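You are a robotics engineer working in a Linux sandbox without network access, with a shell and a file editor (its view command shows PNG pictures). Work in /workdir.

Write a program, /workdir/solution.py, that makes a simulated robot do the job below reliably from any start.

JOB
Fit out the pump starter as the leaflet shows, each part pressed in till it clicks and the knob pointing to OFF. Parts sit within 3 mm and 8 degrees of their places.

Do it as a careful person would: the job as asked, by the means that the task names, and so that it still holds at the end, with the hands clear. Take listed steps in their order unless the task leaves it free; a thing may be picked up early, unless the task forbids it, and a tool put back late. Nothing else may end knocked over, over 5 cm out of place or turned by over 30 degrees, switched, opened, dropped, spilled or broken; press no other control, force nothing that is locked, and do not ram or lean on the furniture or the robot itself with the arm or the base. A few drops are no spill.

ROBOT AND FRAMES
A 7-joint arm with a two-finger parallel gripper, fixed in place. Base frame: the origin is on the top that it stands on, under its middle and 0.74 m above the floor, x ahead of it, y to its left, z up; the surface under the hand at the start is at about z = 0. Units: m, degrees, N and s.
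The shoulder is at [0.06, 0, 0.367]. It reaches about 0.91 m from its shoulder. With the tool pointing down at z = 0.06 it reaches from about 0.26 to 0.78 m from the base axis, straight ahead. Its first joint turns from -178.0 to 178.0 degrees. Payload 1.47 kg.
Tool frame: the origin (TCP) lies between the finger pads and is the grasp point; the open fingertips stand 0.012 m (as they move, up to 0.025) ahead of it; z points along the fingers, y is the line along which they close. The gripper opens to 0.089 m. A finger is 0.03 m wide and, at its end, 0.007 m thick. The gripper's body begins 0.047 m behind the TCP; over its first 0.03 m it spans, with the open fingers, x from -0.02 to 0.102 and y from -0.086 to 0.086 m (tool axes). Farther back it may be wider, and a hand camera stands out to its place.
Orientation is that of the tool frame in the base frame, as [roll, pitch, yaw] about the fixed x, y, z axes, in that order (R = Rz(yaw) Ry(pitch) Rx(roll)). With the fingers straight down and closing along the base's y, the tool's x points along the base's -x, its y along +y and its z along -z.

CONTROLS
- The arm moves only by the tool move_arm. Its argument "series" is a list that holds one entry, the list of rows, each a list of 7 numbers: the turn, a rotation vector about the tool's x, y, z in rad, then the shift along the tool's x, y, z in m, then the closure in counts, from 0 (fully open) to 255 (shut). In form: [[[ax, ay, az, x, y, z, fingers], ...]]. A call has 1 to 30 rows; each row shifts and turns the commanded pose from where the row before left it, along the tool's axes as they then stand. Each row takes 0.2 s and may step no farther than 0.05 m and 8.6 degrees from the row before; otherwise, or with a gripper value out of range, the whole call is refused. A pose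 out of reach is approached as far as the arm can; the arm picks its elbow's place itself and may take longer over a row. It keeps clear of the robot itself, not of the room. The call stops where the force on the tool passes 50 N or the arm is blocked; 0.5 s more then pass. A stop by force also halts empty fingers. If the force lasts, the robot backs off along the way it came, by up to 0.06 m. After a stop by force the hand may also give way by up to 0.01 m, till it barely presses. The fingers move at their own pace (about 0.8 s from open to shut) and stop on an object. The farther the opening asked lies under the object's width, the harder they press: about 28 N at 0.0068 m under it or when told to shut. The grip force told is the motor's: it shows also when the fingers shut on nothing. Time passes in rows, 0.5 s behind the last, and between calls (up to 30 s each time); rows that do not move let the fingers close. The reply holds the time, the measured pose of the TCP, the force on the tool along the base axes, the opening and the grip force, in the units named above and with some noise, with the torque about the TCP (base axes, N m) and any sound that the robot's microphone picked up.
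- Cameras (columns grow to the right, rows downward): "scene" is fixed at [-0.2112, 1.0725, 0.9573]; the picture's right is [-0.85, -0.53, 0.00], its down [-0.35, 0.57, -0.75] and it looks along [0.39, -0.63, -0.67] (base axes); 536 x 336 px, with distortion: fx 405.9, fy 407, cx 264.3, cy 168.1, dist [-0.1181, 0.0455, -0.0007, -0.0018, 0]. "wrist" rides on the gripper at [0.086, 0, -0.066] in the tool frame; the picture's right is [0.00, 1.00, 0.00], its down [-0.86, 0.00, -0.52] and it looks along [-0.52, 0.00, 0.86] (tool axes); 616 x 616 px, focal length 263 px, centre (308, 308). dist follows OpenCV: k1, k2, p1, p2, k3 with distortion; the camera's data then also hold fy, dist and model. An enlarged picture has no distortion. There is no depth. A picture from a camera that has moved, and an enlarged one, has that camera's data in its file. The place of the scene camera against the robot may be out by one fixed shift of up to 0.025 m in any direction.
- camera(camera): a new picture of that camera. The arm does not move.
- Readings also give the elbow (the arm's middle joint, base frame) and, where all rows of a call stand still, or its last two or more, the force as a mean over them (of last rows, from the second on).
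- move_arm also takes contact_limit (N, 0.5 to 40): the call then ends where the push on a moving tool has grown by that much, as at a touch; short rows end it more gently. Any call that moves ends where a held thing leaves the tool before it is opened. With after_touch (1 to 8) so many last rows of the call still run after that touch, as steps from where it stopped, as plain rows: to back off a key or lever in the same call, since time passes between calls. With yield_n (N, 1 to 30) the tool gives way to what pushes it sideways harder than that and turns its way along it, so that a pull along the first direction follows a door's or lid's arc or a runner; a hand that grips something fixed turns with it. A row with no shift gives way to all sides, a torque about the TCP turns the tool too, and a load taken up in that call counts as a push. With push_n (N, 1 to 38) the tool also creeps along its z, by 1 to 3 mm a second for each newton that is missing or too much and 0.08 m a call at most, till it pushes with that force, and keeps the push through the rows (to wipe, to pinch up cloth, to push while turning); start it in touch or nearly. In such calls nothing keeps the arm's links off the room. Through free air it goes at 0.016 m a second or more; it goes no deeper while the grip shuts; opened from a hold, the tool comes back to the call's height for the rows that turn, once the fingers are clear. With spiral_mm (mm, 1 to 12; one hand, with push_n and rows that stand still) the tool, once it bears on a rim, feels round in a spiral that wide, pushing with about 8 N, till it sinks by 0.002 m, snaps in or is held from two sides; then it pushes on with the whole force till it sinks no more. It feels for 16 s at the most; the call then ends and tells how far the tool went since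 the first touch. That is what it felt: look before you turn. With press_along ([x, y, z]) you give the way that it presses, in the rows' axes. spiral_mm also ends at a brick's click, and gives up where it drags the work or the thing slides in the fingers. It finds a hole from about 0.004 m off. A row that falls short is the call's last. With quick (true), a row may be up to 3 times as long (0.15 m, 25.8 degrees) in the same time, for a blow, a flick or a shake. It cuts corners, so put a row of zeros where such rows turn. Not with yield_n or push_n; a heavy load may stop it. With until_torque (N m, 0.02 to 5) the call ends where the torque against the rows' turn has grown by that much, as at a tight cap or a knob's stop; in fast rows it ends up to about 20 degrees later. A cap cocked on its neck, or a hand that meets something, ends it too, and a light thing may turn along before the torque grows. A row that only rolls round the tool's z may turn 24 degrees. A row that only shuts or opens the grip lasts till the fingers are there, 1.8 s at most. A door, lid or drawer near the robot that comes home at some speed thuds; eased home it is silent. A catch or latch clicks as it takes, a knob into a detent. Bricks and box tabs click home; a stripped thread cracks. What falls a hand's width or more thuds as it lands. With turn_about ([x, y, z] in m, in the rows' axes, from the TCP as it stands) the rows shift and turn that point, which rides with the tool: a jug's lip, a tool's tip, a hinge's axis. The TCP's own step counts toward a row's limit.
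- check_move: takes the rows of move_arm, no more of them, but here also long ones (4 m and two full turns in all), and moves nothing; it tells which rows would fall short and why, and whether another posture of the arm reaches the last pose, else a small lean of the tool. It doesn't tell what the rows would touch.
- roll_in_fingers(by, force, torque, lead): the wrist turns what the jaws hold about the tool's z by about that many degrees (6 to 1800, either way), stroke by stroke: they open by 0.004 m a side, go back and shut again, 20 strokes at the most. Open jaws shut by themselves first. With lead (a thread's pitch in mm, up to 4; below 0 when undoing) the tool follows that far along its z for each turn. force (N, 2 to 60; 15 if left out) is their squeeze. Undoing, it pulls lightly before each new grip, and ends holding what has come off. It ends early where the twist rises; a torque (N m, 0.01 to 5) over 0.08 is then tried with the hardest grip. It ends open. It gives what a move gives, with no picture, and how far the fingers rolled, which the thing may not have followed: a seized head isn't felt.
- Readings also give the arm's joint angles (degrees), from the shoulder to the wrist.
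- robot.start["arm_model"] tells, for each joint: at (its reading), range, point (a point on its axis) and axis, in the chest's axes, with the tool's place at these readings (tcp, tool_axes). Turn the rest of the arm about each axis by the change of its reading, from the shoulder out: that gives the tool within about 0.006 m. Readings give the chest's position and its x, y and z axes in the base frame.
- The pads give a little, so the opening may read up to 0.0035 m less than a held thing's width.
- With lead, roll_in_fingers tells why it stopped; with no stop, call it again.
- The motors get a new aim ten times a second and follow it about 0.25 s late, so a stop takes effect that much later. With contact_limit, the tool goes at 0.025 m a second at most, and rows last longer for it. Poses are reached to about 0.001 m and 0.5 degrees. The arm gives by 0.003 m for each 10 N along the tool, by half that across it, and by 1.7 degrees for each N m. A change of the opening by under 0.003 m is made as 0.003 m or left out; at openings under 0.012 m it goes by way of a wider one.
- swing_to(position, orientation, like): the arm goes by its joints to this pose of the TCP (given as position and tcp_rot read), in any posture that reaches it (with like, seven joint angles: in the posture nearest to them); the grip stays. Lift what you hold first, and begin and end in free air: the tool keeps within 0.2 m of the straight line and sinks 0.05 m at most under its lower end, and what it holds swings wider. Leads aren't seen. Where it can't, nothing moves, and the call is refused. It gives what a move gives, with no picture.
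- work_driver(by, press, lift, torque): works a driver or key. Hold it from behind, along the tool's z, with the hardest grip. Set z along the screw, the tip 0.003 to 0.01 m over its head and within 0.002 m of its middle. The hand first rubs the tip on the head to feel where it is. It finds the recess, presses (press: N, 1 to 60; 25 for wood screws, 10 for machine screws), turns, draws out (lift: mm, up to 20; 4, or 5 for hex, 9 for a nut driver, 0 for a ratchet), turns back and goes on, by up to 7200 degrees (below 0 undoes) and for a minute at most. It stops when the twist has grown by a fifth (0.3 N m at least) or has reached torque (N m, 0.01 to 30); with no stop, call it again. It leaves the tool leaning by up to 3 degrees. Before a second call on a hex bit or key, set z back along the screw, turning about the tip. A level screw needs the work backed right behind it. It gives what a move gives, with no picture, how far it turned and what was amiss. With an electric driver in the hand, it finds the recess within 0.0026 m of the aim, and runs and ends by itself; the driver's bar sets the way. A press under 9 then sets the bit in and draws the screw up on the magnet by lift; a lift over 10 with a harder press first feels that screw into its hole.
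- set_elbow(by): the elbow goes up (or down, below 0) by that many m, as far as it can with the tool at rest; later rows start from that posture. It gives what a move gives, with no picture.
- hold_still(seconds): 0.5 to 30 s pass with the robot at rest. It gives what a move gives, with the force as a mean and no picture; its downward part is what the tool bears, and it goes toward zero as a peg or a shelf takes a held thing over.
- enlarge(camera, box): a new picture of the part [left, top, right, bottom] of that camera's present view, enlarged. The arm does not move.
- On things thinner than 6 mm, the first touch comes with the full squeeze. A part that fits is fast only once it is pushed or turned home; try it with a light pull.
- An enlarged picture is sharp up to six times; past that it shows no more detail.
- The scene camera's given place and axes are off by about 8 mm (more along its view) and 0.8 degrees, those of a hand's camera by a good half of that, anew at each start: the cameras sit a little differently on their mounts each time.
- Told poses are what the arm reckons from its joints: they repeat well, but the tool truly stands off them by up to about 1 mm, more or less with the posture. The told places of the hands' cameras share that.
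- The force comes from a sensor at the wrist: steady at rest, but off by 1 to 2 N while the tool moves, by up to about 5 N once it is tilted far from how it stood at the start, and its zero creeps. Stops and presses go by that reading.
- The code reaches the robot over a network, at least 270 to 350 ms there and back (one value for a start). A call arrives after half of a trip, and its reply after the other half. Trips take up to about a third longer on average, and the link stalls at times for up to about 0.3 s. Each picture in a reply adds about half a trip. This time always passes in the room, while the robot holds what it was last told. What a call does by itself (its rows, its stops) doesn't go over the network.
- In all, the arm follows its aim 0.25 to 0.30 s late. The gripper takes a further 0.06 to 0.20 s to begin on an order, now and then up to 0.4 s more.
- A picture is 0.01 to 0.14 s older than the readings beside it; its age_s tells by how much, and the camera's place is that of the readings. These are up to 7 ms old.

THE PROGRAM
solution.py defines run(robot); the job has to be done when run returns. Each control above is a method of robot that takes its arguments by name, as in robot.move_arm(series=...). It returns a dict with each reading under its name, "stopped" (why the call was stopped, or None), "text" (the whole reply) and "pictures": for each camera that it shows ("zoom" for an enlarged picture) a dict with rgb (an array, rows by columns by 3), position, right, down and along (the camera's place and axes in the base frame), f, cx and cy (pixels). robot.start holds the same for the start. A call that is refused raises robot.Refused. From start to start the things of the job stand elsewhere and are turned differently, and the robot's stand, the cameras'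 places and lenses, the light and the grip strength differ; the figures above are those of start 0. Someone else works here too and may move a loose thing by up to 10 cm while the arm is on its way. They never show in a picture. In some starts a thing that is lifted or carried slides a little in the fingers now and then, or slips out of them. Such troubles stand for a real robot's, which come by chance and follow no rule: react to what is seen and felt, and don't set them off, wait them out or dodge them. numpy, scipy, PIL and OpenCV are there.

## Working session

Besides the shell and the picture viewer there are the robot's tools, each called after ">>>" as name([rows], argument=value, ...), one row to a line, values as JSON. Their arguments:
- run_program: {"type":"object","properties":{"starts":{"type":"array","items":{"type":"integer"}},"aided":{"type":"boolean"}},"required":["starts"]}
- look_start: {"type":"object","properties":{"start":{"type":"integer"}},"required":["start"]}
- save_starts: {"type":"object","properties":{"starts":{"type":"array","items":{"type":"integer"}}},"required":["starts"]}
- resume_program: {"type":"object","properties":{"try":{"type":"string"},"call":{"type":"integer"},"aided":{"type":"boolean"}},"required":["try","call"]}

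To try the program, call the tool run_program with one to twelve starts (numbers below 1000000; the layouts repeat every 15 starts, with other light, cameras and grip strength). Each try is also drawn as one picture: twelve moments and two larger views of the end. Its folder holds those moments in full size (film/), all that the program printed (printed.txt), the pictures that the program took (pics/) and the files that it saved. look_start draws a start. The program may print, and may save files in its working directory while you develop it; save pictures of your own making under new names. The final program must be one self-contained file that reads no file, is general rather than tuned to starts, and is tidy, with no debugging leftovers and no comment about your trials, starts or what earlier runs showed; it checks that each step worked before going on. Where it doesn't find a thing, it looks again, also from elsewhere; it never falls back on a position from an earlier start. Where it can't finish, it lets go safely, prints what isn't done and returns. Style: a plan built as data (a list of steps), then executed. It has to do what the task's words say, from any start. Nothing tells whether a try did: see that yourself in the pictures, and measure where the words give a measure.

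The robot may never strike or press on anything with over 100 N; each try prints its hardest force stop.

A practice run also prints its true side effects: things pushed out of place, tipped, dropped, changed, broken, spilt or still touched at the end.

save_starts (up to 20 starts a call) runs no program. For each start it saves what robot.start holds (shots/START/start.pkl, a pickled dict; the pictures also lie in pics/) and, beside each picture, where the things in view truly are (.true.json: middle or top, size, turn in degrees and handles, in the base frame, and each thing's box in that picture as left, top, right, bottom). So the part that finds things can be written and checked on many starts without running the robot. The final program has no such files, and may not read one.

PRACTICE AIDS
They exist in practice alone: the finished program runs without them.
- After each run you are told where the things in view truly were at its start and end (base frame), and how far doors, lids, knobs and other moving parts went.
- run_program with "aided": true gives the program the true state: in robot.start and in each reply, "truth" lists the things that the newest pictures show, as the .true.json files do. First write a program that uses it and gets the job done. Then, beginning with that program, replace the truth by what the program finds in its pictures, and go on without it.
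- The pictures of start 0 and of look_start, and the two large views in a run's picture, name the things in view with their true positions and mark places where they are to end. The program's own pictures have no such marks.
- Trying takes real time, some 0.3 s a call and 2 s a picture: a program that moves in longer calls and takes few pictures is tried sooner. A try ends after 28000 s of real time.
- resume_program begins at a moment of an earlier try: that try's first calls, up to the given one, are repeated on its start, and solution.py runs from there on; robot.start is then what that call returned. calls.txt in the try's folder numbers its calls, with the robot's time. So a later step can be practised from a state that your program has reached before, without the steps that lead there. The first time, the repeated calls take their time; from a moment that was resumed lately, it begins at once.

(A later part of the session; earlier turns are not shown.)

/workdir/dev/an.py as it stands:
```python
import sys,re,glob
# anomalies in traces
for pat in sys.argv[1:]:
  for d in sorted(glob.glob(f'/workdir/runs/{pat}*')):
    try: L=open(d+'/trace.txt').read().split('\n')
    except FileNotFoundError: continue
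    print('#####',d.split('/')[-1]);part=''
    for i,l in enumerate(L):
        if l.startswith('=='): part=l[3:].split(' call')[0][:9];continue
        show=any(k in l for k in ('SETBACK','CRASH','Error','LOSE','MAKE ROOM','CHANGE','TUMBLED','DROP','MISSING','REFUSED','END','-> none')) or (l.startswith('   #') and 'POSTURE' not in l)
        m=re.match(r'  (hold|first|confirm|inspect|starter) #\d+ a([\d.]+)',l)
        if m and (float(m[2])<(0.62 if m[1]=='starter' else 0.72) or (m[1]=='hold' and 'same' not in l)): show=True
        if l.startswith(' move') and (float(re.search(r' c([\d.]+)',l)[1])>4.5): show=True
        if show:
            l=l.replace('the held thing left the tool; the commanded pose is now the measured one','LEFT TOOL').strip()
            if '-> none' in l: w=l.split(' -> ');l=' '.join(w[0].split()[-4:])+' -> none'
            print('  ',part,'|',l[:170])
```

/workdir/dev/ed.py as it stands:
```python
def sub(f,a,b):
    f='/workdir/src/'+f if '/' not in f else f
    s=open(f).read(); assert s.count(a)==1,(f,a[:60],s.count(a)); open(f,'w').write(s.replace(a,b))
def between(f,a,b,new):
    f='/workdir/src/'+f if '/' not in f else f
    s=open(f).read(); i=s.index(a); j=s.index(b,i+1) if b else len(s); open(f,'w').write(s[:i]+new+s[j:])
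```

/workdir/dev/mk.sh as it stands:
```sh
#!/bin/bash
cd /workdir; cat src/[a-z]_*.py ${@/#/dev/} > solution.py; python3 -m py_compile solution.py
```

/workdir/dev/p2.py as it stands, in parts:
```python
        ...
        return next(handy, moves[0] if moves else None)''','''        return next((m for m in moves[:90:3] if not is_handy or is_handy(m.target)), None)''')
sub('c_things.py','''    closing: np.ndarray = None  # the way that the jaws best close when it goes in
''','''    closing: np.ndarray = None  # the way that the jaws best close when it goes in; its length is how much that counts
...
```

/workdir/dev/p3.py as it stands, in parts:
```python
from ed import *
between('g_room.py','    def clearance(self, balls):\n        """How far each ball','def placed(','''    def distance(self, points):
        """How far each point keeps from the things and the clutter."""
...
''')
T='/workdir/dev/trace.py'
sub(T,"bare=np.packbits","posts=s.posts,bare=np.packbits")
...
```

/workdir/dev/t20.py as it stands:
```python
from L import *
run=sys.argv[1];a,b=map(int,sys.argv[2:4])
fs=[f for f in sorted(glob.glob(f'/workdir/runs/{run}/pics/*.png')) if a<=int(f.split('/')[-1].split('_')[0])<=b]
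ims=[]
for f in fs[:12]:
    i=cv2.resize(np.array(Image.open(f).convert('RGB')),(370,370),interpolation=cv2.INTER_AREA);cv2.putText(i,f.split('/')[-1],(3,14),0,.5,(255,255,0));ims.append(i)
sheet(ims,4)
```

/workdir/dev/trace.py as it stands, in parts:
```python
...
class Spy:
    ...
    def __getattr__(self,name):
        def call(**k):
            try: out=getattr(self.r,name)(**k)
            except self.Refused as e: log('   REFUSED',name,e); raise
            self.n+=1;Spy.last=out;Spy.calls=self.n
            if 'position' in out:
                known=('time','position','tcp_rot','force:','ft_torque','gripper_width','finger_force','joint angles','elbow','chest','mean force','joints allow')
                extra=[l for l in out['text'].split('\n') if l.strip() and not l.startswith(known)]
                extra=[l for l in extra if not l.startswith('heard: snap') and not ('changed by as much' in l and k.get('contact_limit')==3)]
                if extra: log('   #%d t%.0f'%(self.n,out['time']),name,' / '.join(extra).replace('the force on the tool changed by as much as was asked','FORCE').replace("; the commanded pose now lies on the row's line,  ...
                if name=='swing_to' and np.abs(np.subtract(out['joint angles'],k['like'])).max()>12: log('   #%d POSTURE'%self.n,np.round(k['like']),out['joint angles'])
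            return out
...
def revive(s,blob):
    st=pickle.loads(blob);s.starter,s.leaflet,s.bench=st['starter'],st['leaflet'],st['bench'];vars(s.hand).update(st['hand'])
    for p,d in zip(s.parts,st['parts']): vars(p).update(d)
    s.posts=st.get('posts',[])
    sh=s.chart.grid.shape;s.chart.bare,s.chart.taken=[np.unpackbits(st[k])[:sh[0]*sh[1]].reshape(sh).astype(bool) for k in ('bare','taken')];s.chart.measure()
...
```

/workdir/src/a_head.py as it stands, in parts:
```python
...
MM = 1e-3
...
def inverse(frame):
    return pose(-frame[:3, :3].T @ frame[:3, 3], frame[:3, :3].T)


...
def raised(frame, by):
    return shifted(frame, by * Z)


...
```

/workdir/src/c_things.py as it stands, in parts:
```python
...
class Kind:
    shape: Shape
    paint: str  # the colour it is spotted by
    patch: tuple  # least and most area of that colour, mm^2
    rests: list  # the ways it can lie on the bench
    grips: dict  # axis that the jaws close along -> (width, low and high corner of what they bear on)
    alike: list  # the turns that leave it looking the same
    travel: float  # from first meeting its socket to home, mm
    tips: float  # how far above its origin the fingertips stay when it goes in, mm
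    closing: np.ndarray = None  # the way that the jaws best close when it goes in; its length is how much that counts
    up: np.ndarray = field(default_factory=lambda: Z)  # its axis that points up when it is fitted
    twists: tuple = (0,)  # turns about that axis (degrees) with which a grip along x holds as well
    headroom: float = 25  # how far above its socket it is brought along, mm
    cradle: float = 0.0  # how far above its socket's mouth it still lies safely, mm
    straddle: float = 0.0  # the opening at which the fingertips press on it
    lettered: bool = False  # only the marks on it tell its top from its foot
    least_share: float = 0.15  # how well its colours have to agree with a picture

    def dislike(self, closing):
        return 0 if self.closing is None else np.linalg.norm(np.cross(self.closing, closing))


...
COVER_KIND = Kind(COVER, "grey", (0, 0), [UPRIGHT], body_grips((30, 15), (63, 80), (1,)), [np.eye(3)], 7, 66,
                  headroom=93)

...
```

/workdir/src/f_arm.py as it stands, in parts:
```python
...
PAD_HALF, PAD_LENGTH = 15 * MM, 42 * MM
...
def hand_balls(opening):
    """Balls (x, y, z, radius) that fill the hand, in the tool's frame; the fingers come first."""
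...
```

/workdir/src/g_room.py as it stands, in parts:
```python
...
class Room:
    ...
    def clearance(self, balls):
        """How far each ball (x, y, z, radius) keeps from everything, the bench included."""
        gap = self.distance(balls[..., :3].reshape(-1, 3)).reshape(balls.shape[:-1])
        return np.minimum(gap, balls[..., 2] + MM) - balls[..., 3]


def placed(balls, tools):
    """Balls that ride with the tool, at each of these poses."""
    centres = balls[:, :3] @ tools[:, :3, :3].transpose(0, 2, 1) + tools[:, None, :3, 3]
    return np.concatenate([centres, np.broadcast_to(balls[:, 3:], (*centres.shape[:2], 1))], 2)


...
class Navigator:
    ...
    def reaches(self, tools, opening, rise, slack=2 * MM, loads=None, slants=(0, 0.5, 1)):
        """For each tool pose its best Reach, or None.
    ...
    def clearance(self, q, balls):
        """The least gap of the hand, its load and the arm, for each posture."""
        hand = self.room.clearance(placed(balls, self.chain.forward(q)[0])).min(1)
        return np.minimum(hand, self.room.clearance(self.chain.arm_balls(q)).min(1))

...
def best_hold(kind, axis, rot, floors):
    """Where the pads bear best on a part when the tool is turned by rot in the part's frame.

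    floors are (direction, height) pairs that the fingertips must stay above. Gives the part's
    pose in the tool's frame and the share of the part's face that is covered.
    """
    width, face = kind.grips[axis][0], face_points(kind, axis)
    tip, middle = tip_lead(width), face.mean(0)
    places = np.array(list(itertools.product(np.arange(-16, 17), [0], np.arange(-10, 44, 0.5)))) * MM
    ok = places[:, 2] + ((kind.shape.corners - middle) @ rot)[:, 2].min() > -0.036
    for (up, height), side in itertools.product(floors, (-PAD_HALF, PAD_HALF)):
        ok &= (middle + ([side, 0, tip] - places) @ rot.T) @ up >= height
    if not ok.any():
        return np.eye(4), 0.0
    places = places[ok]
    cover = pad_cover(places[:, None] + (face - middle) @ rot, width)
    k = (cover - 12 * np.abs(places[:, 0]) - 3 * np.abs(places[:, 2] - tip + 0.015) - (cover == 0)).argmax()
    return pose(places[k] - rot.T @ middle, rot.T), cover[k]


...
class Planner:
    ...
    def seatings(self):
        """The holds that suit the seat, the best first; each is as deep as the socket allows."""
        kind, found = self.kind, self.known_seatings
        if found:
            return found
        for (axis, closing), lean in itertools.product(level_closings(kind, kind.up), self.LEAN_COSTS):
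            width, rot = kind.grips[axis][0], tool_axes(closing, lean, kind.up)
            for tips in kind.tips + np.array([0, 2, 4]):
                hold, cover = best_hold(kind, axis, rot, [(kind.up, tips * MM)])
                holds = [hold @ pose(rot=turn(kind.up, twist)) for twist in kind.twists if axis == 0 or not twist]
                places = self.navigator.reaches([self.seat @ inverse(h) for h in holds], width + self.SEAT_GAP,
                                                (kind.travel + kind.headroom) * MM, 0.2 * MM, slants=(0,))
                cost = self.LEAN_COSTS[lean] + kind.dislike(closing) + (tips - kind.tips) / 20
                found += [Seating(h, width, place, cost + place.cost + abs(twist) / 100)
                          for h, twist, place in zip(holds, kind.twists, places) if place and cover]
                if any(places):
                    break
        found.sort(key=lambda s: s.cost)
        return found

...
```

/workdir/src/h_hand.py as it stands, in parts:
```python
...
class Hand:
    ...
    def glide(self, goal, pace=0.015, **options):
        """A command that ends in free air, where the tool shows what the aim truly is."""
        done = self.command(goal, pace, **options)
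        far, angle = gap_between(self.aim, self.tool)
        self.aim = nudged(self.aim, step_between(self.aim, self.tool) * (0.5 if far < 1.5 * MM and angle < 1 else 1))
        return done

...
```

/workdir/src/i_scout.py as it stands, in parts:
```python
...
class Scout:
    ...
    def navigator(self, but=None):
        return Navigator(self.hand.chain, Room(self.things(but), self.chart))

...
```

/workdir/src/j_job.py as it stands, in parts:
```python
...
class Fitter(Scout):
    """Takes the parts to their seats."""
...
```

>>> run_program(starts=[35,36,25,49,52,45])

```text
start 35: the program ran to its end; ended at 1454 s after 985 calls; force stops 0; side effects: none; picture: runs/021_start35/film.png
truly, at the start (base frame, m): black start capacitor middle [0.661, -0.128, 0.018], turned 93.0 degrees; silver run capacitor middle [0.343, -0.317, 0.014], turned 88.0 degrees; orange plug-in relay middle [0.723, 0.001, 0.011], turned -162.0 degrees; green overload trip middle [0.59, -0.361, 0.013], turned -4.0 degrees; cartridge fuse middle [0.475, 0.022, 0.007], turned -169.0 degrees; cartridge fuse middle [0.522, -0.369, 0.007], turned -43.0 degrees; red link plug middle [0.635, -0.293, 0.007], turned -180.0 degrees; yellow link plug middle [0.833, -0.103, 0.007], turned -14.0 degrees; blue link plug middle [0.704, -0.233, 0.007], turned 72.0 degrees; clear starter cover middle [0.055, -0.266, 0.04], turned 162.0 degrees; black pointer knob middle [0.348, -0.024, 0.008], turned -100.0 degrees
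truly, at the end (base frame, m): black start capacitor middle [0.454, -0.256, 0.04], turned -150.0 degrees; silver run capacitor middle [0.398, -0.256, 0.037], turned 26.0 degrees; orange plug-in relay middle [0.345, -0.256, 0.034], turned 180.0 degrees; green overload trip middle [0.289, -0.256, 0.033], turned 180.0 degrees; cartridge fuse middle [0.464, -0.189, 0.024], turned 180.0 degrees; cartridge fuse middle [0.428, -0.189, 0.023], turned 0.0 degrees; red link plug middle [0.387, -0.189, 0.026], turned 0.0 degrees; yellow link plug middle [0.353, -0.189, 0.026], turned 180.0 degrees; blue link plug middle [0.319, -0.189, 0.026], turned 0.0 degrees; clear starter cover middle [0.37, -0.22, 0.054], turned 180.0 degrees; black pointer knob middle [0.279, -0.191, 0.085], turned -178.0 degrees; pump starter leaflet middle [0.329, -0.523, 0.133], turned 179.0 degrees
fit the yellow link plug: the arm stopped on its way (the held thing left the tool; the commanded pose is now the measured one)
fit the red link plug: the arm stopped on its way (the held thing left the tool; the commanded pose is now the measured one)
undone []

start 36: the program ran to its end; ended at 1478 s after 1004 calls; force stops 1, the hardest at 51 N; side effects: none; picture: runs/021_start36/film.png
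truly, at the start (base frame, m): black start capacitor middle [0.468, -0.172, 0.018], turned 103.0 degrees; silver run capacitor middle [0.491, 0.017, 0.014], turned -149.0 degrees; orange plug-in relay middle [0.691, -0.35, 0.011], turned 57.0 degrees; green overload trip middle [0.498, -0.071, 0.013], turned 42.0 degrees; cartridge fuse middle [0.675, -0.111, 0.007], turned 146.0 degrees; cartridge fuse middle [0.259, -0.369, 0.007], turned 119.0 degrees; red link plug middle [0.797, -0.196, 0.007], turned 156.0 degrees; yellow link plug middle [0.608, -0.172, 0.007], turned -64.0 degrees; blue link plug middle [0.315, -0.175, 0.007], turned 170.0 degrees; clear starter cover middle [0.034, -0.262, 0.04], turned 171.0 degrees; black pointer knob middle [0.429, -0.387, 0.008], turned 162.0 degrees; pump starter leaflet middle [0.238, -0.536, 0.133], turned 175.0 degrees
truly, at the end (base frame, m): black start capacitor middle [0.454, -0.306, 0.04], turned 36.0 degrees; silver run capacitor middle [0.398, -0.306, 0.037], turned -150.0 degrees; orange plug-in relay middle [0.345, -0.306, 0.034], turned 180.0 degrees; green overload trip middle [0.289, -0.306, 0.033], turned 180.0 degrees; cartridge fuse middle [0.428, -0.239, 0.023], turned 180.0 degrees; cartridge fuse middle [0.464, -0.24, 0.023], turned 180.0 degrees; red link plug middle [0.387, -0.239, 0.026], turned 180.0 degrees; yellow link plug middle [0.353, -0.239, 0.026], turned -179.0 degrees; blue link plug middle [0.319, -0.239, 0.026], turned 0.0 degrees; clear starter cover middle [0.37, -0.27, 0.054], turned 180.0 degrees; black pointer knob middle [0.279, -0.241, 0.085], turned -179.0 degrees; pump starter leaflet middle [0.238, -0.536, 0.133], turned 175.0 degrees
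fit the relay: it has slipped out of the fingers
fit the overload trip: the arm stopped on its way (the held thing left the tool; the commanded pose is now the measured one)
undone []

start 25: the program ran to its end; ended at 1403 s after 969 calls; force stops 0; side effects: none; picture: runs/021_start25/film.png
truly, at the start (base frame, m): black start capacitor middle [0.198, 0.468, 0.018], turned 65.0 degrees; silver run capacitor middle [0.444, 0.097, 0.014], turned 68.0 degrees; orange plug-in relay middle [0.354, 0.393, 0.011], turned -84.0 degrees; green overload trip middle [0.324, 0.635, 0.013], turned -1.0 degrees; cartridge fuse middle [0.228, 0.06, 0.007], turned -163.0 degrees; cartridge fuse middle [0.221, 0.583, 0.007], turned 101.0 degrees; red link plug middle [0.186, 0.183, 0.007], turned 27.0 degrees; yellow link plug middle [0.393, 0.491, 0.007], turned -163.0 degrees; blue link plug middle [0.428, 0.283, 0.007], turned -98.0 degrees; clear starter cover middle [0.239, -0.14, 0.04], turned -106.0 degrees; black pointer knob middle [0.442, -0.061, 0.008], turned -108.0 degrees; pump starter leaflet middle [0.596, 0.214, 0.133], turned -90.0 degrees
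truly, at the end (base frame, m): black start capacitor middle [0.356, 0.254, 0.04], turned -30.0 degrees; silver run capacitor middle [0.356, 0.198, 0.037], turned -99.0 degrees; orange plug-in relay middle [0.356, 0.145, 0.034], turned -90.0 degrees; green overload trip middle [0.356, 0.089, 0.033], turned -90.0 degrees; cartridge fuse middle [0.289, 0.264, 0.024], turned -90.0 degrees; cartridge fuse middle [0.29, 0.228, 0.023], turned 90.0 degrees; red link plug middle [0.289, 0.187, 0.026], turned -90.0 degrees; yellow link plug middle [0.289, 0.153, 0.026], turned 89.0 degrees; blue link plug middle [0.289, 0.119, 0.026], turned -90.0 degrees; clear starter cover middle [0.32, 0.17, 0.054], turned -90.0 degrees; black pointer knob middle [0.291, 0.079, 0.085], turned -89.0 degrees; pump starter leaflet middle [0.596, 0.214, 0.133], turned -90.0 degrees
fit the cover: the fingers met something
undone []

start 49: the program ran to its end; ended at 1191 s after 827 calls; force stops 0; side effects: none; picture: runs/021_start49/film.png
truly, at the start (base frame, m): black start capacitor middle [0.283, 0.085, 0.018], turned 101.0 degrees; silver run capacitor middle [0.386, -0.011, 0.014], turned 174.0 degrees; orange plug-in relay middle [0.366, 0.34, 0.011], turned -128.0 degrees; green overload trip middle [0.287, 0.248, 0.013], turned 56.0 degrees; cartridge fuse middle [0.486, -0.218, 0.007], turned -96.0 degrees; cartridge fuse middle [0.204, -0.018, 0.007], turned -28.0 degrees; red link plug middle [0.413, 0.124, 0.007], turned 143.0 degrees; yellow link plug middle [0.391, 0.181, 0.007], turned 124.0 degrees; blue link plug middle [0.23, 0.138, 0.007], turned -81.0 degrees; clear starter cover middle [0.806, -0.252, 0.04], turned -55.0 degrees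; black pointer knob middle [0.509, -0.328, 0.008], turned 175.0 degrees; pump starter leaflet middle [0.675, 0.139, 0.133], turned -42.0 degrees
truly, at the end (base frame, m): black start capacitor middle [0.496, 0.007, 0.04], turned -44.0 degrees; silver run capacitor middle [0.536, -0.032, 0.037], turned -105.0 degrees; orange plug-in relay middle [0.573, -0.07, 0.034], turned 135.0 degrees; green overload trip middle [0.613, -0.109, 0.033], turned -46.0 degrees; cartridge fuse middle [0.442, -0.033, 0.024], turned -45.0 degrees; cartridge fuse middle [0.468, -0.058, 0.024], turned -45.0 degrees; red link plug middle [0.496, -0.087, 0.026], turned 135.0 degrees; yellow link plug middle [0.52, -0.112, 0.026], turned 135.0 degrees; blue link plug middle [0.545, -0.136, 0.026], turned -45.0 degrees; clear starter cover middle [0.53, -0.078, 0.054], turned -45.0 degrees; black pointer knob middle [0.574, -0.163, 0.085], turned -45.0 degrees; pump starter leaflet middle [0.675, 0.139, 0.133], turned -42.0 degrees
undone []

start 52: the program ran to its end; ended at 1272 s after 882 calls; force stops 0; side effects: none; picture: runs/021_start52/film.png
truly, at the start (base frame, m): black start capacitor middle [0.598, 0.279, 0.018], turned -89.0 degrees; silver run capacitor middle [0.517, 0.21, 0.014], turned 10.0 degrees; orange plug-in relay middle [0.453, 0.297, 0.011], turned 99.0 degrees; green overload trip middle [0.736, 0.354, 0.013], turned 38.0 degrees; cartridge fuse middle [0.756, 0.204, 0.007], turned -102.0 degrees; cartridge fuse middle [0.785, 0.305, 0.007], turned 123.0 degrees; red link plug middle [0.624, 0.108, 0.007], turned -92.0 degrees; yellow link plug middle [0.566, 0.007, 0.007], turned 165.0 degrees; blue link plug middle [0.433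, 0.201, 0.007], turned -36.0 degrees; clear starter cover middle [0.227, -0.234, 0.04], turned -135.0 degrees; black pointer knob middle [0.484, -0.128, 0.008], turned 13.0 degrees
truly, at the end (base frame, m): black start capacitor middle [0.502, 0.069, 0.04], turned 136.0 degrees; silver run capacitor middle [0.462, 0.03, 0.037], turned 60.0 degrees; orange plug-in relay middle [0.425, -0.008, 0.034], turned 45.0 degrees; green overload trip middle [0.385, -0.047, 0.033], turned -136.0 degrees; cartridge fuse middle [0.462, 0.123, 0.023], turned 45.0 degrees; cartridge fuse middle [0.437, 0.098, 0.023], turned 45.0 degrees; red link plug middle [0.407, 0.069, 0.026], turned -135.0 degrees; yellow link plug middle [0.383, 0.045, 0.026], turned 44.0 degrees; blue link plug middle [0.359, 0.021, 0.026], turned -135.0 degrees; clear starter cover middle [0.417, 0.035, 0.054], turned -135.0 degrees; black pointer knob middle [0.332, -0.008, 0.085], turned -136.0 degrees; pump starter leaflet middle [0.66, -0.155, 0.133], turned -135.0 degrees
fit the second fuse: the fingers did not close on it
undone []

start 45: the program ran to its end; ended at 1450 s after 971 calls; force stops 1, the hardest at 50 N; side effects: none; picture: runs/021_start45/film.png
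truly, at the start (base frame, m): black start capacitor middle [0.414, 0.443, 0.018], turned -111.0 degrees; silver run capacitor middle [0.419, 0.186, 0.014], turned 164.0 degrees; orange plug-in relay middle [0.18, 0.513, 0.011], turned -44.0 degrees; green overload trip middle [0.333, 0.397, 0.013], turned 174.0 degrees; cartridge fuse middle [0.191, 0.274, 0.007], turned 46.0 degrees; cartridge fuse middle [0.261, 0.551, 0.007], turned 90.0 degrees; red link plug middle [0.173, 0.188, 0.007], turned 10.0 degrees; yellow link plug middle [0.369, 0.314, 0.007], turned 57.0 degrees; blue link plug middle [0.581, 0.457, 0.007], turned -101.0 degrees; clear starter cover middle [0.243, -0.089, 0.04], turned -104.0 degrees; black pointer knob middle [0.378, -0.003, 0.008], turned 13.0 degrees; pump starter leaflet middle [0.596, 0.12, 0.133], turned -99.0 degrees
truly, at the end (base frame, m): black start capacitor middle [0.356, 0.254, 0.04], turned 120.0 degrees; silver run capacitor middle [0.356, 0.198, 0.037], turned -99.0 degrees; orange plug-in relay middle [0.356, 0.145, 0.034], turned -90.0 degrees; green overload trip middle [0.356, 0.089, 0.033], turned -90.0 degrees; cartridge fuse middle [0.289, 0.264, 0.024], turned 90.0 degrees; cartridge fuse middle [0.289, 0.228, 0.023], turned 90.0 degrees; red link plug middle [0.289, 0.187, 0.026], turned -90.0 degrees; yellow link plug middle [0.289, 0.153, 0.026], turned -90.0 degrees; blue link plug middle [0.289, 0.119, 0.026], turned 90.0 degrees; clear starter cover middle [0.368, -0.008, 0.052], turned -110.0 degrees; black pointer knob middle [0.378, -0.003, 0.008], turned 13.0 degrees; pump starter leaflet middle [0.596, 0.12, 0.133], turned -99.0 degrees
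fit the overload trip: it is not where it was
fit the cover: the arm stopped on its way (the held thing left the tool; the commanded pose is now the measured one)
fit the cover: CRASH None
fit the cover: CRASH None
fit the cover: CRASH None
fit the cover: CRASH None
fit the cover: CRASH None
fit the cover: CRASH None
fit the cover: CRASH None
undone ['fit the cover']
```

```bash
cd /workdir/dev; python3 an.py 021 | grep -v "hold #" | cut -c1-200 | head -70; grep -A22 -m1 CRASH ../runs/021_start45/trace.txt | cut -c1-160
```

```text
##### 021_start25
   first fus | move #415 SEAT 25>25 w51 skew0 c7.1 from [0.23 0.06] to [0.29 0.26]
   second fu | 3.3:32 3.3:36 3.2:41 3.3:46(4) -> none
   cover | #810 t1179 move_arm stopped in row 11: FORCE F [-0.9, 0.7, 1.0]
   cover | SETBACK #812 fit the cover the fingers met something
   cover | starter #851 a0.53 s0.47 [-0.13 0.21 -0.07 0.03 0.02 0.12]
   knob | 8.9:4 8.9:7 -> none
   knob | 9.4:4 9.3:10 -> none
   knob | #922 t1341 move_arm the tool went since the first touch: [-0.0014, 0.0001, -0.0085] / stopped in row 5: it sank and bears again, or is held from two sides; the commanded 
   knob | 0.8:16 0.6:21 -1.5:22 -3.7:23 -> none
   knob | END undone [] calls 969 t 1402.9
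##### 021_start35
   first fus | 1.5:39(5) 1.4:42 1.4:44 1.1:45 -> none
   second fu | 3.4:41 3.4:44 3.4:44 3.4:48 -> none
   yellow li | #640 t945 swing_to stopped: LEFT TOOL F [-1.7, -0.5, -0.2]
   yellow li | SETBACK #640 fit the yellow link plug the arm stopped on its way (LEFT TOOL)
   yellow li | LOSE yellow link plug #644 [ 0.54 -0.18  0.07]
   red link  | #750 t1114 swing_to stopped: LEFT TOOL F [-0.2, 0.6, -0.5]
   red link  | SETBACK #750 fit the red link plug the arm stopped on its way (LEFT TOOL)
   red link  | LOSE red link plug #754 [ 0.56 -0.24  0.05]
   knob | 8.5:0 8.4:10 -> none
   knob | 0.4:20(4) -0.1:23 -2.3:23 -4.6:23 -> none
   knob | END undone [] calls 985 t 1453.4
##### 021_start36
   relay | #262 t389 move_arm stopped in row 6: LEFT TOOL F [-0.1, 0.4, 0.2]
   relay | SETBACK #262 fit the relay it has slipped out of the fingers
   relay | LOSE relay #266 [ 0.58 -0.3   0.08]
   relay | 7.7:7 7.6:7 7.6:7 7.5:9 -> none
   overload  | #401 t594 swing_to stopped: LEFT TOOL F [-0.3, -2.6, -0.6]
   overload  | SETBACK #401 fit the overload trip the arm stopped on its way (LEFT TOOL)
   overload  | LOSE overload trip #405 [ 0.41 -0.25  0.09]
   overload  | CHANGE #419 [-34.24 -29.24  29.66] [-32.8   -5.67  73.93]
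   overload  | TUMBLED #419 a0.88 s0.99 share1.10 up [ 0.53  0.76 -0.38] at [ 0.4  -0.24  0.03] 2s
   overload  | REFUSED swing_to it found no way there; nothing moved
   first fus | 9.0:0 6.5:1 6.4:7 -> none
   second fu | #606 t898 move_arm stops so far: 1, the hardest at 51 N / stopped in row 1: the force on the tool passed its limit at 51 N (the readings are from after the stop); the com
   second fu | #607 t899 move_arm stops so far: 1, the hardest at 51 N F [0.5, 0.5, 1.1]
   second fu | 4.0:42 4.0:44 4.0:43 4.1:1 -> none
   second fu | #609 t901 move_arm stops so far: 1, the hardest at 51 N F [0.2, 0.0, 0.2]
   second fu | #610 t903 move_arm stops so far: 1, the hardest at 51 N F [0.1, 0.4, 0.4]
   second fu | #612 t905 move_arm stops so far: 1, the hardest at 51 N F [0.0, 0.4, 0.0]
   second fu | #613 t906 swing_to stops so far: 1, the hardest at 51 N F [0.0, 0.1, 0.5]
   second fu | #614 t908 move_arm stops so far: 1, the hardest at 51 N F [0.0, 0.2, 0.4]
   second fu | #615 t909 move_arm stops so far: 1, the hardest at 51 N F [0.1, 0.5, 0.2]
   second fu | #616 t910 move_arm stops so far: 1, the hardest at 51 N F [0.4, 0.5, 0.4]
   second fu | #617 t912 move_arm stops so far: 1, the hardest at 51 N F [-0.2, 0.5, 0.4]
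   second fu | #618 t913 move_arm stops so far: 1, the hardest at 51 N F [0.1, 0.2, 0.4]
   second fu | #619 t914 move_arm stops so far: 1, the hardest at 51 N F [-0.3, 0.6, 2.2]
   second fu | #620 t915 move_arm stops so far: 1, the hardest at 51 N F [-2.0, 1.7, 8.0]
   second fu | #621 t916 move_arm stops so far: 1, the hardest at 51 N F [-2.4, 2.7, 13.5]
   second fu | #622 t917 move_arm stops so far: 1, the hardest at 51 N F [-0.5, 0.7, 9.9]
   second fu | #623 t918 move_arm stops so far: 1, the hardest at 51 N F [0.4, 0.2, 0.1]
   second fu | #624 t920 move_arm stops so far: 1, the hardest at 51 N F [0.0, 0.2, 0.1]
   second fu | #625 t922 move_arm stops so far: 1, the hardest at 51 N F [0.3, 0.5, 0.0]
   second fu | #627 t924 move_arm stops so far: 1, the hardest at 51 N F [0.1, 0.5, 0.2]
   second fu | #628 t926 swing_to stops so far: 1, the hardest at 51 N F [0.0, -0.1, 0.4]
   second fu | #629 t927 swing_to stops so far: 1, the hardest at 51 N F [0.2, 0.5, 0.4]
   second fu | #630 t929 swing_to stops so far: 1, the hardest at 51 N F [0.2, 0.4, 0.2]
   second fu | #631 t931 swing_to stops so far: 1, the hardest at 51 N F [0.7, 0.5, 0.7]
   second fu | #632 t932 hold_still stops so far: 1, the hardest at 51 N F [0.3, 0.4, 0.3]
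   second fu | #634 t935 swing_to stops so far: 1, the hardest at 51 N F [0.9, -0.3, 0.2]
   second fu | #635 t937 swing_to stops so far: 1, the hardest at 51 N F [0.1, 0.6, -0.1]
   second fu | #636 t939 swing_to stops so far: 1, the hardest at 51 N F [0.0, 0.2, 0.2]
   second fu | #637 t940 hold_still stops so far: 1, the hardest at 51 N F [0.0, 0.5, 0.2]
   second fu | #639 t943 swing_to stops so far: 1, the hardest at 51 N F [-0.1, -0.1, 0.3]
   second fu | #640 t944 hold_still stops so far: 1, the hardest at 51 N F [0.0, -0.2, 0.2]
   blue link | #642 t947 swing_to stops so far: 1, the hardest at 51 N F [0.1, 0.5, 0.1]
   blue link | #643 t949 swing_to stops so far: 1, the hardest at 51 N F [0.2, 0.5, 0.2]
   blue link | #646 t953 move_arm stops so far: 1, the hardest at 51 N F [0.1, 0.6, 0.0]
   blue link | #647 t955 swing_to stops so far: 1, the hardest at 51 N F [0.2, 0.5, 0.2]
  CRASH #856 Traceback (most recent call last):
  File "solution.py", line 2415, in attempt
    try: action()
         ~~~~~~^^
  File "solution.py", line 2200, in fit
    self.locate(part)
    ~~~~~~~~~~~^^^^^^
  File "solution.py", line 2339, in new
    out=old(self,*a,**k)
  File "solution.py", line 1917, in locate
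    look()
    ~~~~^^
  File "solution.py", line 1871, in look_on_starter
    if self.accept_tumbled(part, views, self.last_views, middle):
       ~~~~~~~~~~~~~~~~~~~^^^^^^^^^^^^^^^^^^^^^^^^^^^^^^^^^^^^^^
  File "solution.py", line 1861, in accept_tumbled
    fit, share = find_tumbled(part.kind, views, earlier, middle, self.bench)
                 ~~~~~~~~~~~~^^^^^^^^^^^^^^^^^^^^^^^^^^^^^^^^^^^^^^^^^^^^^^^
  File "solution.py", line 2397, in find_tumbled
    t=time.time();f,sh=_ft(kind,views,earlier,middle,bench)
                       ~~~^^^^^^^^^^^^^^^^^^^^^^^^^^^^^^^^^
  File "solution.py", line 884, in find_tumbled
    matches = [PaintMatch(view, shape, middle, bench, before) for view, before in itertools.zip_longest(views, earlier)]Traceback (most recent call last):
  File "/workdir/dev/an.py", line 17, in <module>
    print('  ',part,'|',l[:170])
    ~~~~~^^^^^^^^^^^^^^^^^^^^^^^
BrokenPipeError: [Errno 32] Broken pipe
```

View /workdir/runs/021_start45/film.png

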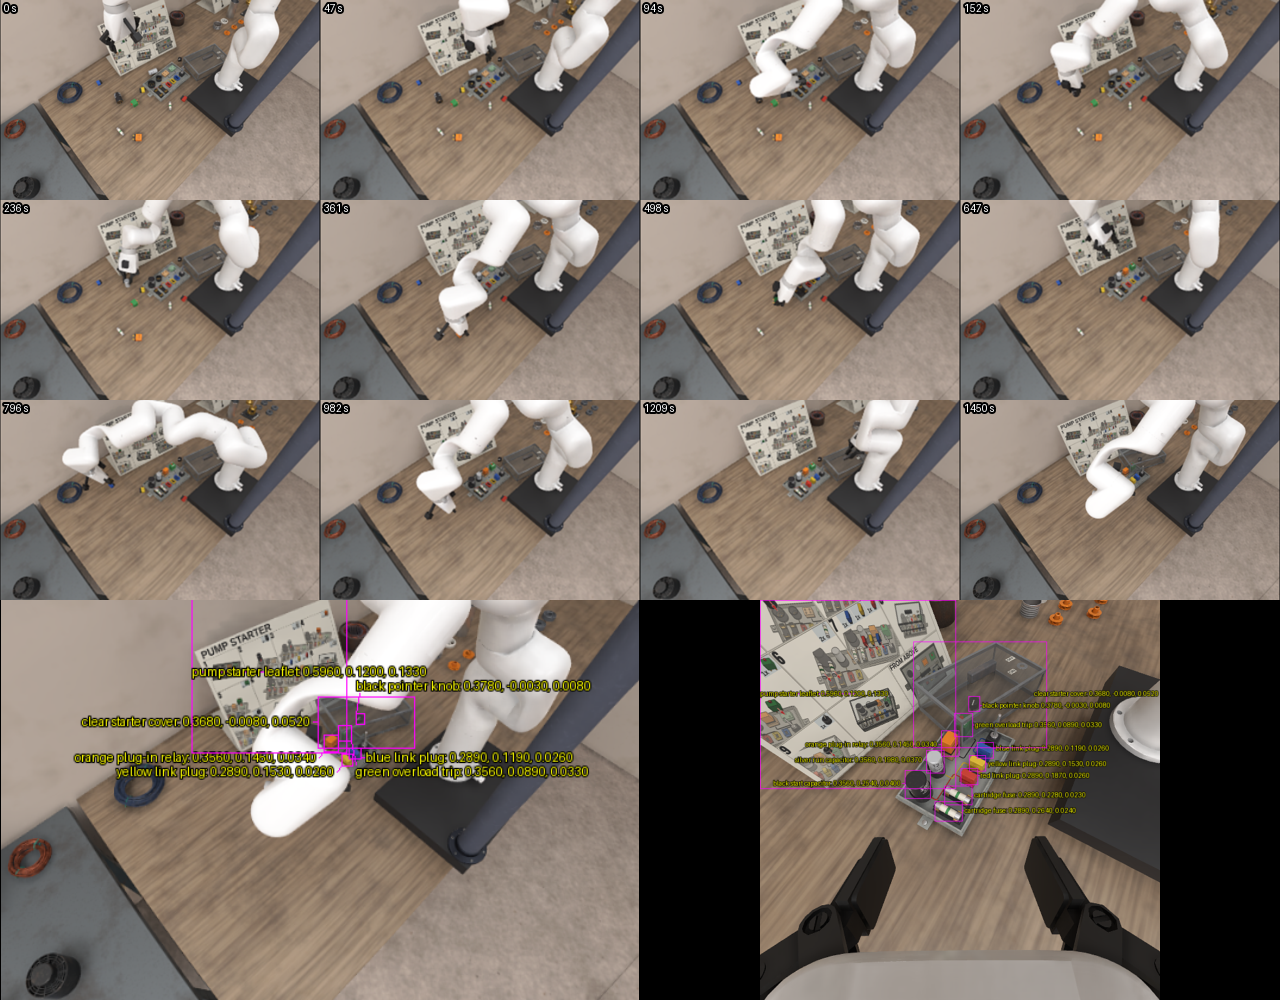

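```bash
cd /workdir/dev; python3 - <<'E'
from ed import *
sub('/workdir/dev/trace.py',"'joints allow')","'joints allow','stops so far')")
sub('/workdir/dev/an.py',"        if show:\n","        if 'stops so far' in l and 'stopped' not in l: show=False\n        if show:\n")
sub('/workdir/dev/an.py'," or (m[1]=='hold' and 'same' not in l))"," or (m[1]=='hold' and 'same' not in l and max(abs(float(x)) for x in l.split('[')[1].strip(']').split())>6))")
E
python3 an.py 021_start36 021_start4 021_start52 | sed -n '14,200p' | cut -c1-170 | grep -v -E "CRASH|CHANGE" | head -50; grep -B4 -A3 "#810" ../runs/021_start25/trace.txt | cut -c1-170;  grep -B5 -A1 "did not close" ../runs/021_start52/trace.txt | cut -c1-170
```

```text
   second fu | 4.0:42 4.0:44 4.0:43 4.1:1 -> none
   knob | 8.8:-0 8.7:8 -> none
   knob | 9.4:3 9.4:8 -> none
   knob | #977 t1441 move_arm the tool went since the first touch: [-0.0005, 0.001, -0.0079] / stops so far: 1, the hardest at 51 N / stopped in row 5: it sank and bears 
   knob | END undone [] calls 1003 t 1477.6
##### 021_start45
   overload  | #316 t460 move_arm stops so far: 1, the hardest at 50 N / stopped in row 2: the force on the tool passed its limit at 50 N (the readings are from after the
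   overload  | LOSE overload trip #324 [0.34 0.4  0.  ]
   overload  | confirm #324 a0.16 s1.00 [1.43 2.49 -0.00 0.01 0.01 25.91]
   overload  | SETBACK #324 fit the overload trip it is not where it was
   second fu | 3.0:22(4) 3.0:28 3.0:35(5) 3.0:46 -> none
   cover | first #815 a0.58 s0.54 a0 0.58 w16.0 [-0.64 -0.64 0.20 0.59 -0.14 -0.17]
   cover | #834 t1245 swing_to stops so far: 1, the hardest at 50 N / stopped: LEFT TOOL F [0.3, 0.4, -0.3]
   cover | SETBACK #834 fit the cover the arm stopped on its way (LEFT TOOL)
   cover | LOSE cover #838 [ 0.38 -0.01  0.12]
   cover | KeyError: None
   cover | KeyError: None
   cover | KeyError: None
   cover | KeyError: None
   cover | KeyError: None
   cover | KeyError: None
   cover | KeyError: None
   cover | END undone ['fit the cover', 'fit the knob, pointing to OFF', 'take the hand clear'] calls 971 t 1449.5
##### 021_start49
   second fu | 3.5:30 3.5:38(5) 3.3:40 3.2:45 -> none
   cover | starter #738 a0.58 s0.39 [-0.10 -0.18 0.01 -0.00 0.01 0.00]
   knob | END undone [] calls 827 t 1190.7
##### 021_start52
   second fu | SETBACK #434 fit the second fuse the fingers did not close on it
   second fu | 4.2:30(4) 4.2:37 4.2:37 4.2:47 -> none
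   cover | REFUSED swing_to it found no way there; nothing moved
   knob | 0.9:20(4) 0.5:23 -1.4:23 -3.5:23 -> none
   knob | END undone [] calls 881 t 1271.7
== knob call 796
== cover call 800
 move #803 bench -24>-24 w15 skew0 c2.6 from [ 0.24 -0.14] to [ 0.31 -0.21]
  confirm #808 a0.94 s0.70 [-0.04 -0.33 -0.47 0.05 -0.06 -0.02]
   #810 t1179 move_arm stopped in row 11: FORCE F [-0.9, 0.7, 1.0]
  SETBACK #812 fit the cover the fingers met something
 move #817 bench -36>-36 w15 skew0 c2.7 from [ 0.24 -0.14] to [ 0.31 -0.21]
  confirm #822 a0.90 s0.72 [0.13 -0.39 -0.67 -0.01 -0.08 0.01]
     9.2:-0 7.0:0 5.9:6 5.1:10 3.6:10 0.5:9* -> CLICK [0.90 -0.05 0.49 0.17 -0.27 -0.07] F [0.2 0.7 0.4]
  inspect #407 a0.96 s0.77 [0.53 -0.79 0.36 -0.08 -0.08 -0.06]
== second fuse call 422
 move #425 bench 36>36 w51 skew38 c3.4 from [0.79 0.3 ] to [0.64 0.21]
  confirm #429 a0.94 s0.94 [-0.66 0.65 -0.52 0.04 -0.05 0.04]
  SETBACK #434 fit the second fuse the fingers did not close on it
 move #437 bench 48>48 w51 skew15 c3.3 from [0.78 0.31] to [0.64 0.21]
```

```bash
cd /workdir/dev; for s in 25 35 36 45 49 52; do echo "## $s"; awk '/== first fuse/,/== blue/' ../runs/021_start$s/trace.txt | grep -E "SEAT|->|inspect" | sed -E 's/ from.*//; s/ F \[.*//' | cut -c1-200 | awk '{ if ($1=="move") printf "%s\n", $0; else if ($1=="inspect") printf "   insp %s %s %s\n", $5,$6,$7; else {n=0; s=""; for(i=1;i<=NF;i++){ if($i=="->"){s=s" "$(i+1);break}; if (i>2 && (i%2==0 || $(i+1)=="->")) s=s" "$i}; print "    ",s} }'; done; grep -B7 -A3 "#316" ../runs/021_start45/trace.txt | cut -c1-220
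```

```text
## 25
 move #415 SEAT 25>25 w51 skew0 c7.1
      5.0:11 3.7:18 0.8:18* CLICK
   insp [0.17 -0.15 0.74
 move #476 SEAT 0>-0 w51 skew0 c1.7
      5.3:9 3.4:18 3.3:32 3.2:41 3.3:46(4) none
   insp [0.69 -0.09 3.08
   insp [0.58 -0.17 3.16
      2.6:1 1.1:8 -0.3:11* CLICK
   insp [0.80 -0.04 -0.80
## 35
 move #395 SEAT -25>-25 w51 skew0 c2.5
      4.3:8 1.7:11 1.6:23(4) 1.5:33 1.4:42 1.1:45 none
   insp [-0.22 -0.72 1.61
   insp [0.11 -0.39 1.72
      2.6:-0 1.1:7* CLICK
   insp [-0.22 -0.34 0.15
 move #461 SEAT -0>0 w51 skew0 c1.2
      5.2:9 3.4:19 3.4:27 3.4:39 3.4:44 3.4:48 none
   insp [-0.31 -0.35 2.53
   insp [-0.23 -0.15 2.79
      3.3:1 2.6:9 0.5:9* CLICK
   insp [-0.16 -0.14 -0.17
## 36
 move #512 SEAT -0>-0 w14 skew0 c3.5
      6.4:7 none
   insp [-0.13 -0.10 6.13
   insp [0.19 -0.50 6.17
      5.0:6 3.0:13 -0.5:11* CLICK
   insp [-0.37 -0.25 -1.39
 move #572 SEAT 0>0 w51 skew0 c1.2
      5.0:9 4.0:18 4.0:28 3.9:37(4) 4.0:42 4.0:43 4.1:1 none
   insp [-0.23 -0.06 3.70
   insp [-0.06 -0.11 4.09
      3.8:2 3.6:13 0.7:10* CLICK
   insp [0.03 -0.21 -0.03
## 45
 move #403 SEAT -25>-25 w51 skew0 c2.7
      4.7:10 1.0:13* CLICK
   insp [0.39 0.09 0.92
 move #455 SEAT 0>0 w51 skew0 c1.7
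      4.8:9 3.1:16 3.0:28 3.0:46 none
   insp [0.47 -0.16 3.40
   insp [0.58 -0.15 3.27
      3.8:3 2.3:10 0.0:13* CLICK
   insp [0.28 -0.13 -0.61
## 49
 move #367 SEAT 25>25 w51 skew0 c2.6
      4.0:10 0.8:14* CLICK
   insp [-0.53 0.07 0.98
 move #435 SEAT -12>-12 w51 skew0 c2.0
      4.7:9 3.8:15 3.6:28 3.5:38(5) 3.2:45 none
   insp [0.80 0.76 3.89
   insp [0.53 1.02 3.65
      3.2:1 2.6:10 1.0:10* CLICK
   insp [0.45 0.67 0.82
## 52
 move #377 SEAT -25>-25 w51 skew0 c3.0
      5.1:10 0.5:9* CLICK
   insp [0.53 -0.79 0.36
 move #457 SEAT 0>0 w51 skew0 c1.3
      5.9:7 4.3:15 4.2:24 4.2:37 4.2:47 none
   insp [-0.14 -0.09 3.52
   insp [-0.01 -0.16 3.35
      3.2:1 3.1:12 -0.2:9* CLICK
   insp [0.24 -0.28 -0.36
     10.0:0 8.5:2 7.1:6 5.9:8 5.2:12 4.1:17 3.6:20 0.2:17* -> CLICK [-0.02 -0.34 0.13 0.40 -0.15 0.15] F [ 0.5 -0.4  0.8]
  inspect #278 a1.00 s0.82 [0.08 -0.02 -0.83 1.30 0.06 -0.02]
== overload trip call 296
 move #299 bench -30>60 w32 skew0 c1.6 from [0.33 0.38] to [0.34 0.4 ]
  confirm #305 a1.00 s1.00 [-0.15 -1.04 -0.45 -0.18 0.04 -0.08]
  first #309 a1.00 s0.58 a0 1.00 w32.0 [0.87 0.31 0.34 -0.04 0.34 -0.13]
  hold #315 a1.00 s0.57 a0 1.00 w32.0 same
   #316 t460 move_arm stops so far: 1, the hardest at 50 N / stopped in row 2: the force on the tool passed its limit at 50 N (the readings are from after the stop); the commanded pose is now the measured one F [0.5, 0.0
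   #317 t462 move_arm stops so far: 1, the hardest at 50 N F [0.5, 0.0, -0.1]
   #318 t464 move_arm stops so far: 1, the hardest at 50 N F [0.5, 0.5, 0.0]
 move #318 SEAT 12>12 w26 skew0 c0.9 from [0.34 0.4 ] to [0.36 0.09]
```

```bash
cd /workdir/dev; cat > e10.py <<'E'
from PIL import Image
def run(robot):
    first=pickle.load(open('/workdir/runs/021_start45/first.pkl','rb'));spy=Spy(robot);spy.start=first;spy.n=Spy.calls=315
    s=Fitter(spy);revive(s,[c for c in pickle.load(open('/workdir/runs/021_start45/check.pkl','rb')) if c[0]==299][-1][2]);h=s.hand;h.call('hold_still',seconds=0.5);h.aim=h.tool;h.closure=255
    def show(): print(h.tool[:3,3]*1e3,h.tool[:3,2],np.degrees(h.posture).round(),h.force,h.stopped)
    show();robot.enlarge(camera='scene',box=[150,60,330,200])
    for k in range(9):
        ok=h.glide(raised(h.tool,-.005),.005,contact_limit=8);show()
        if not ok: break
    robot.enlarge(camera='scene',box=[150,60,330,200])
E
./mk.sh trace.py e10.py; grep -B3 -A3 "#31[3-6]" ../runs/021_start45/trace.txt | grep POSTURE
```

```text
(no output)
```

>>> resume_program(try="021_start45", call=315)

```text
start 45: the program ran to its end; ended at 468 s after 9 calls; force stops 0; side effects: start trip is still touched; picture: runs/022_start45/film.png
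truly, at the start (base frame, m): black start capacitor middle [0.414, 0.443, 0.018], turned -111.0 degrees; silver run capacitor middle [0.419, 0.186, 0.014], turned 164.0 degrees; orange plug-in relay middle [0.18, 0.513, 0.011], turned -44.0 degrees; green overload trip middle [0.333, 0.397, 0.013], turned 174.0 degrees; cartridge fuse middle [0.191, 0.274, 0.007], turned 46.0 degrees; cartridge fuse middle [0.261, 0.551, 0.007], turned 90.0 degrees; red link plug middle [0.173, 0.188, 0.007], turned 10.0 degrees; yellow link plug middle [0.369, 0.314, 0.007], turned 57.0 degrees; blue link plug middle [0.581, 0.457, 0.007], turned -101.0 degrees; clear starter cover middle [0.243, -0.089, 0.04], turned -104.0 degrees; black pointer knob middle [0.378, -0.003, 0.008], turned 13.0 degrees; pump starter leaflet middle [0.596, 0.12, 0.133], turned -99.0 degrees
truly, at the end (base frame, m): black start capacitor middle [0.356, 0.254, 0.04], turned 120.0 degrees; silver run capacitor middle [0.356, 0.198, 0.037], turned -99.0 degrees; orange plug-in relay middle [0.356, 0.145, 0.034], turned -90.0 degrees; green overload trip middle [0.34, 0.397, 0.021], turned 30.0 degrees; cartridge fuse middle [0.191, 0.274, 0.007], turned 46.0 degrees; red link plug middle [0.173, 0.188, 0.007], turned 10.0 degrees; yellow link plug middle [0.369, 0.314, 0.007], turned 57.0 degrees; blue link plug middle [0.581, 0.457, 0.007], turned -101.0 degrees; clear starter cover middle [0.243, -0.089, 0.04], turned -104.0 degrees; black pointer knob middle [0.378, -0.003, 0.008], turned 13.0 degrees; drop cable coil middle [0.64, 0.62, 0.011], turned -70.0 degrees; pump starter leaflet middle [0.596, 0.12, 0.133], turned -99.0 degrees
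[331.  413.8  81.6] [ 0.44 -0.75 -0.5 ] [ 77.  61.  -4.  76. -35.  91. 150.] [ 0.3  0.1 -0.7] None
[330.9 414.1  76.7] [ 0.44 -0.75 -0.5 ] [ 77.  62.  -4.  76. -35.  91. 150.] [ 0.2  0.3 -0.4] None
[330.7 413.9  71.8] [ 0.44 -0.75 -0.5 ] [ 77.  63.  -4.  76. -35.  91. 150.] [ 0.7  0.3 -0.4] None
[330.9 414.   67. ] [ 0.44 -0.75 -0.5 ] [ 77.  63.  -4.  75. -35.  91. 150.] [ 0.5  0.4 -0.5] None
[330.9 414.1  61.9] [ 0.43 -0.75 -0.5 ] [ 77.  64.  -4.  75. -35.  90. 150.] [ 0.5  0.  -0.6] None
[330.8 414.2  57.1] [ 0.44 -0.75 -0.5 ] [ 77.  65.  -4.  74. -35.  90. 151.] [ 0.5  0.  -0.5] None
[330.8 414.5  54.9] [ 0.44 -0.75 -0.5 ] [ 77.  65.  -4.  74. -35.  90. 150.] [0.3 0.  0.4] stopped in row 1: the force on the tool changed by as much as was asked; the commanded pose now lies on the row's line, as far along as the tool got
```

```bash
cd /workdir/dev; export OMP_NUM_THREADS=1; python3 - <<'E'
from ed import *
sub('g_room.py','''                places = self.navigator.reaches([self.seat @ inverse(h) for h in holds], width + self.SEAT_GAP,
                                                (kind.travel + kind.headroom) * MM, 0.2 * MM, slants=(0,))
''','''                tools = np.array([self.seat @ inverse(h) for h in holds])
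                if self.navigator.room.clearance(placed(hand_balls(width), tools)).min(1).max() < 0.8 * MM:
                    continue
                places = self.navigator.reaches(tools, width + self.SEAT_GAP, (kind.travel + kind.headroom) * MM,
                                                0.2 * MM, slants=(0,))
''')
sub('g_room.py','itertools.product(floors, (-PAD_HALF, PAD_HALF))','itertools.product([*floors, *kind.floors], (-PAD_HALF, PAD_HALF))')
sub('c_things.py','''    least_share: float''','''    floors: tuple = ()  # (direction, height) of its own faces that the fingertips must stay above
    least_share: float''')
sub('c_things.py','headroom=93)','headroom=93, floors=((Z, 66 * MM),))')
E
cat t17.py | head -40; python3 t20.py 021_start45 905 935
```

```text
from L import *
class R: pass
exec(open('trace.py').read().split("def revive")[1].split("def resumed")[0].join(["def revive",""]))
def checks(run): return pickle.load(open(f'/workdir/runs/{run}/check.pkl','rb'))
def fitter(run,call=None,k=0):
    r=R();r.start=pickle.load(open(f'/workdir/runs/{run}/first.pkl','rb'));s=Fitter(r);C=checks(run)
    revive(s,([c for c in C if c[0]==call][-1] if call else C[k])[2]);return s
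def lean(T): return '%.0f'%math.degrees(math.asin(np.clip(T[2,0],-1,1)))
def simulate(s,verbose=True):
    line=[]
    for p in s.parts:
        if p.frame is None: line.append(p.name[:6]+' MISSING');p.frame=s.starter@p.seat;continue
        out=[];t0=time.time()
        for k in range(5):
            try:
                m=s.planner(p).next_move()
                if not m: out.append('NONE');break
                r1=s.navigator().route(s.hand.posture,m.grip.pick.posture,hand_balls(m.grip.pick.opening))
                r2=s.navigator(p).route(m.grip.pick.posture,m.place.posture,np.vstack([hand_balls(m.grip.width),load_balls(p.kind.shape,m.grip.hold)]))
            except Setback as e: out.append('FAIL '+str(e));break
            sk=gap_between(m.grip.pick.tool@m.grip.hold,m.grip.source)[1]
            out.append((f"S{lean(m.place.tool)}w{m.grip.width*1e3:.0f}" if m.to_seat else 'a' if nearest_axis(m.target[2,:3])@nearest_axis(p.frame[2,:3])>.5 else 't')+('k%.0f'%sk if sk>1 else '')+(f'(c{m.cost:.1f})' if m.cost>4 else ''))
            p.frame=m.target;s.hand.posture=m.place.posture
            if m.to_seat: p.fitted=True;break
        else: out.append('LOOP')
        p.frame=s.starter@p.seat
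        try: pr=s.planner(p).press_reach();out+=['P'+lean(pr.tool)] if abs(float(lean(pr.tool)))>1 else []
        except Setback: out.append('NOPRESS')
        line.append(','.join(out)+('[%.0fs]'%(time.time()-t0) if time.time()-t0>12 else ''))
    return ' | '.join(line)
if __name__=='__main__':
    for pat in sys.argv[1:]:
      for d in sorted(glob.glob(f'/workdir/runs/{pat}*')):
        run=d.split('/')[-1];print(run[4:],simulate(fitter(run)),flush=True)
```

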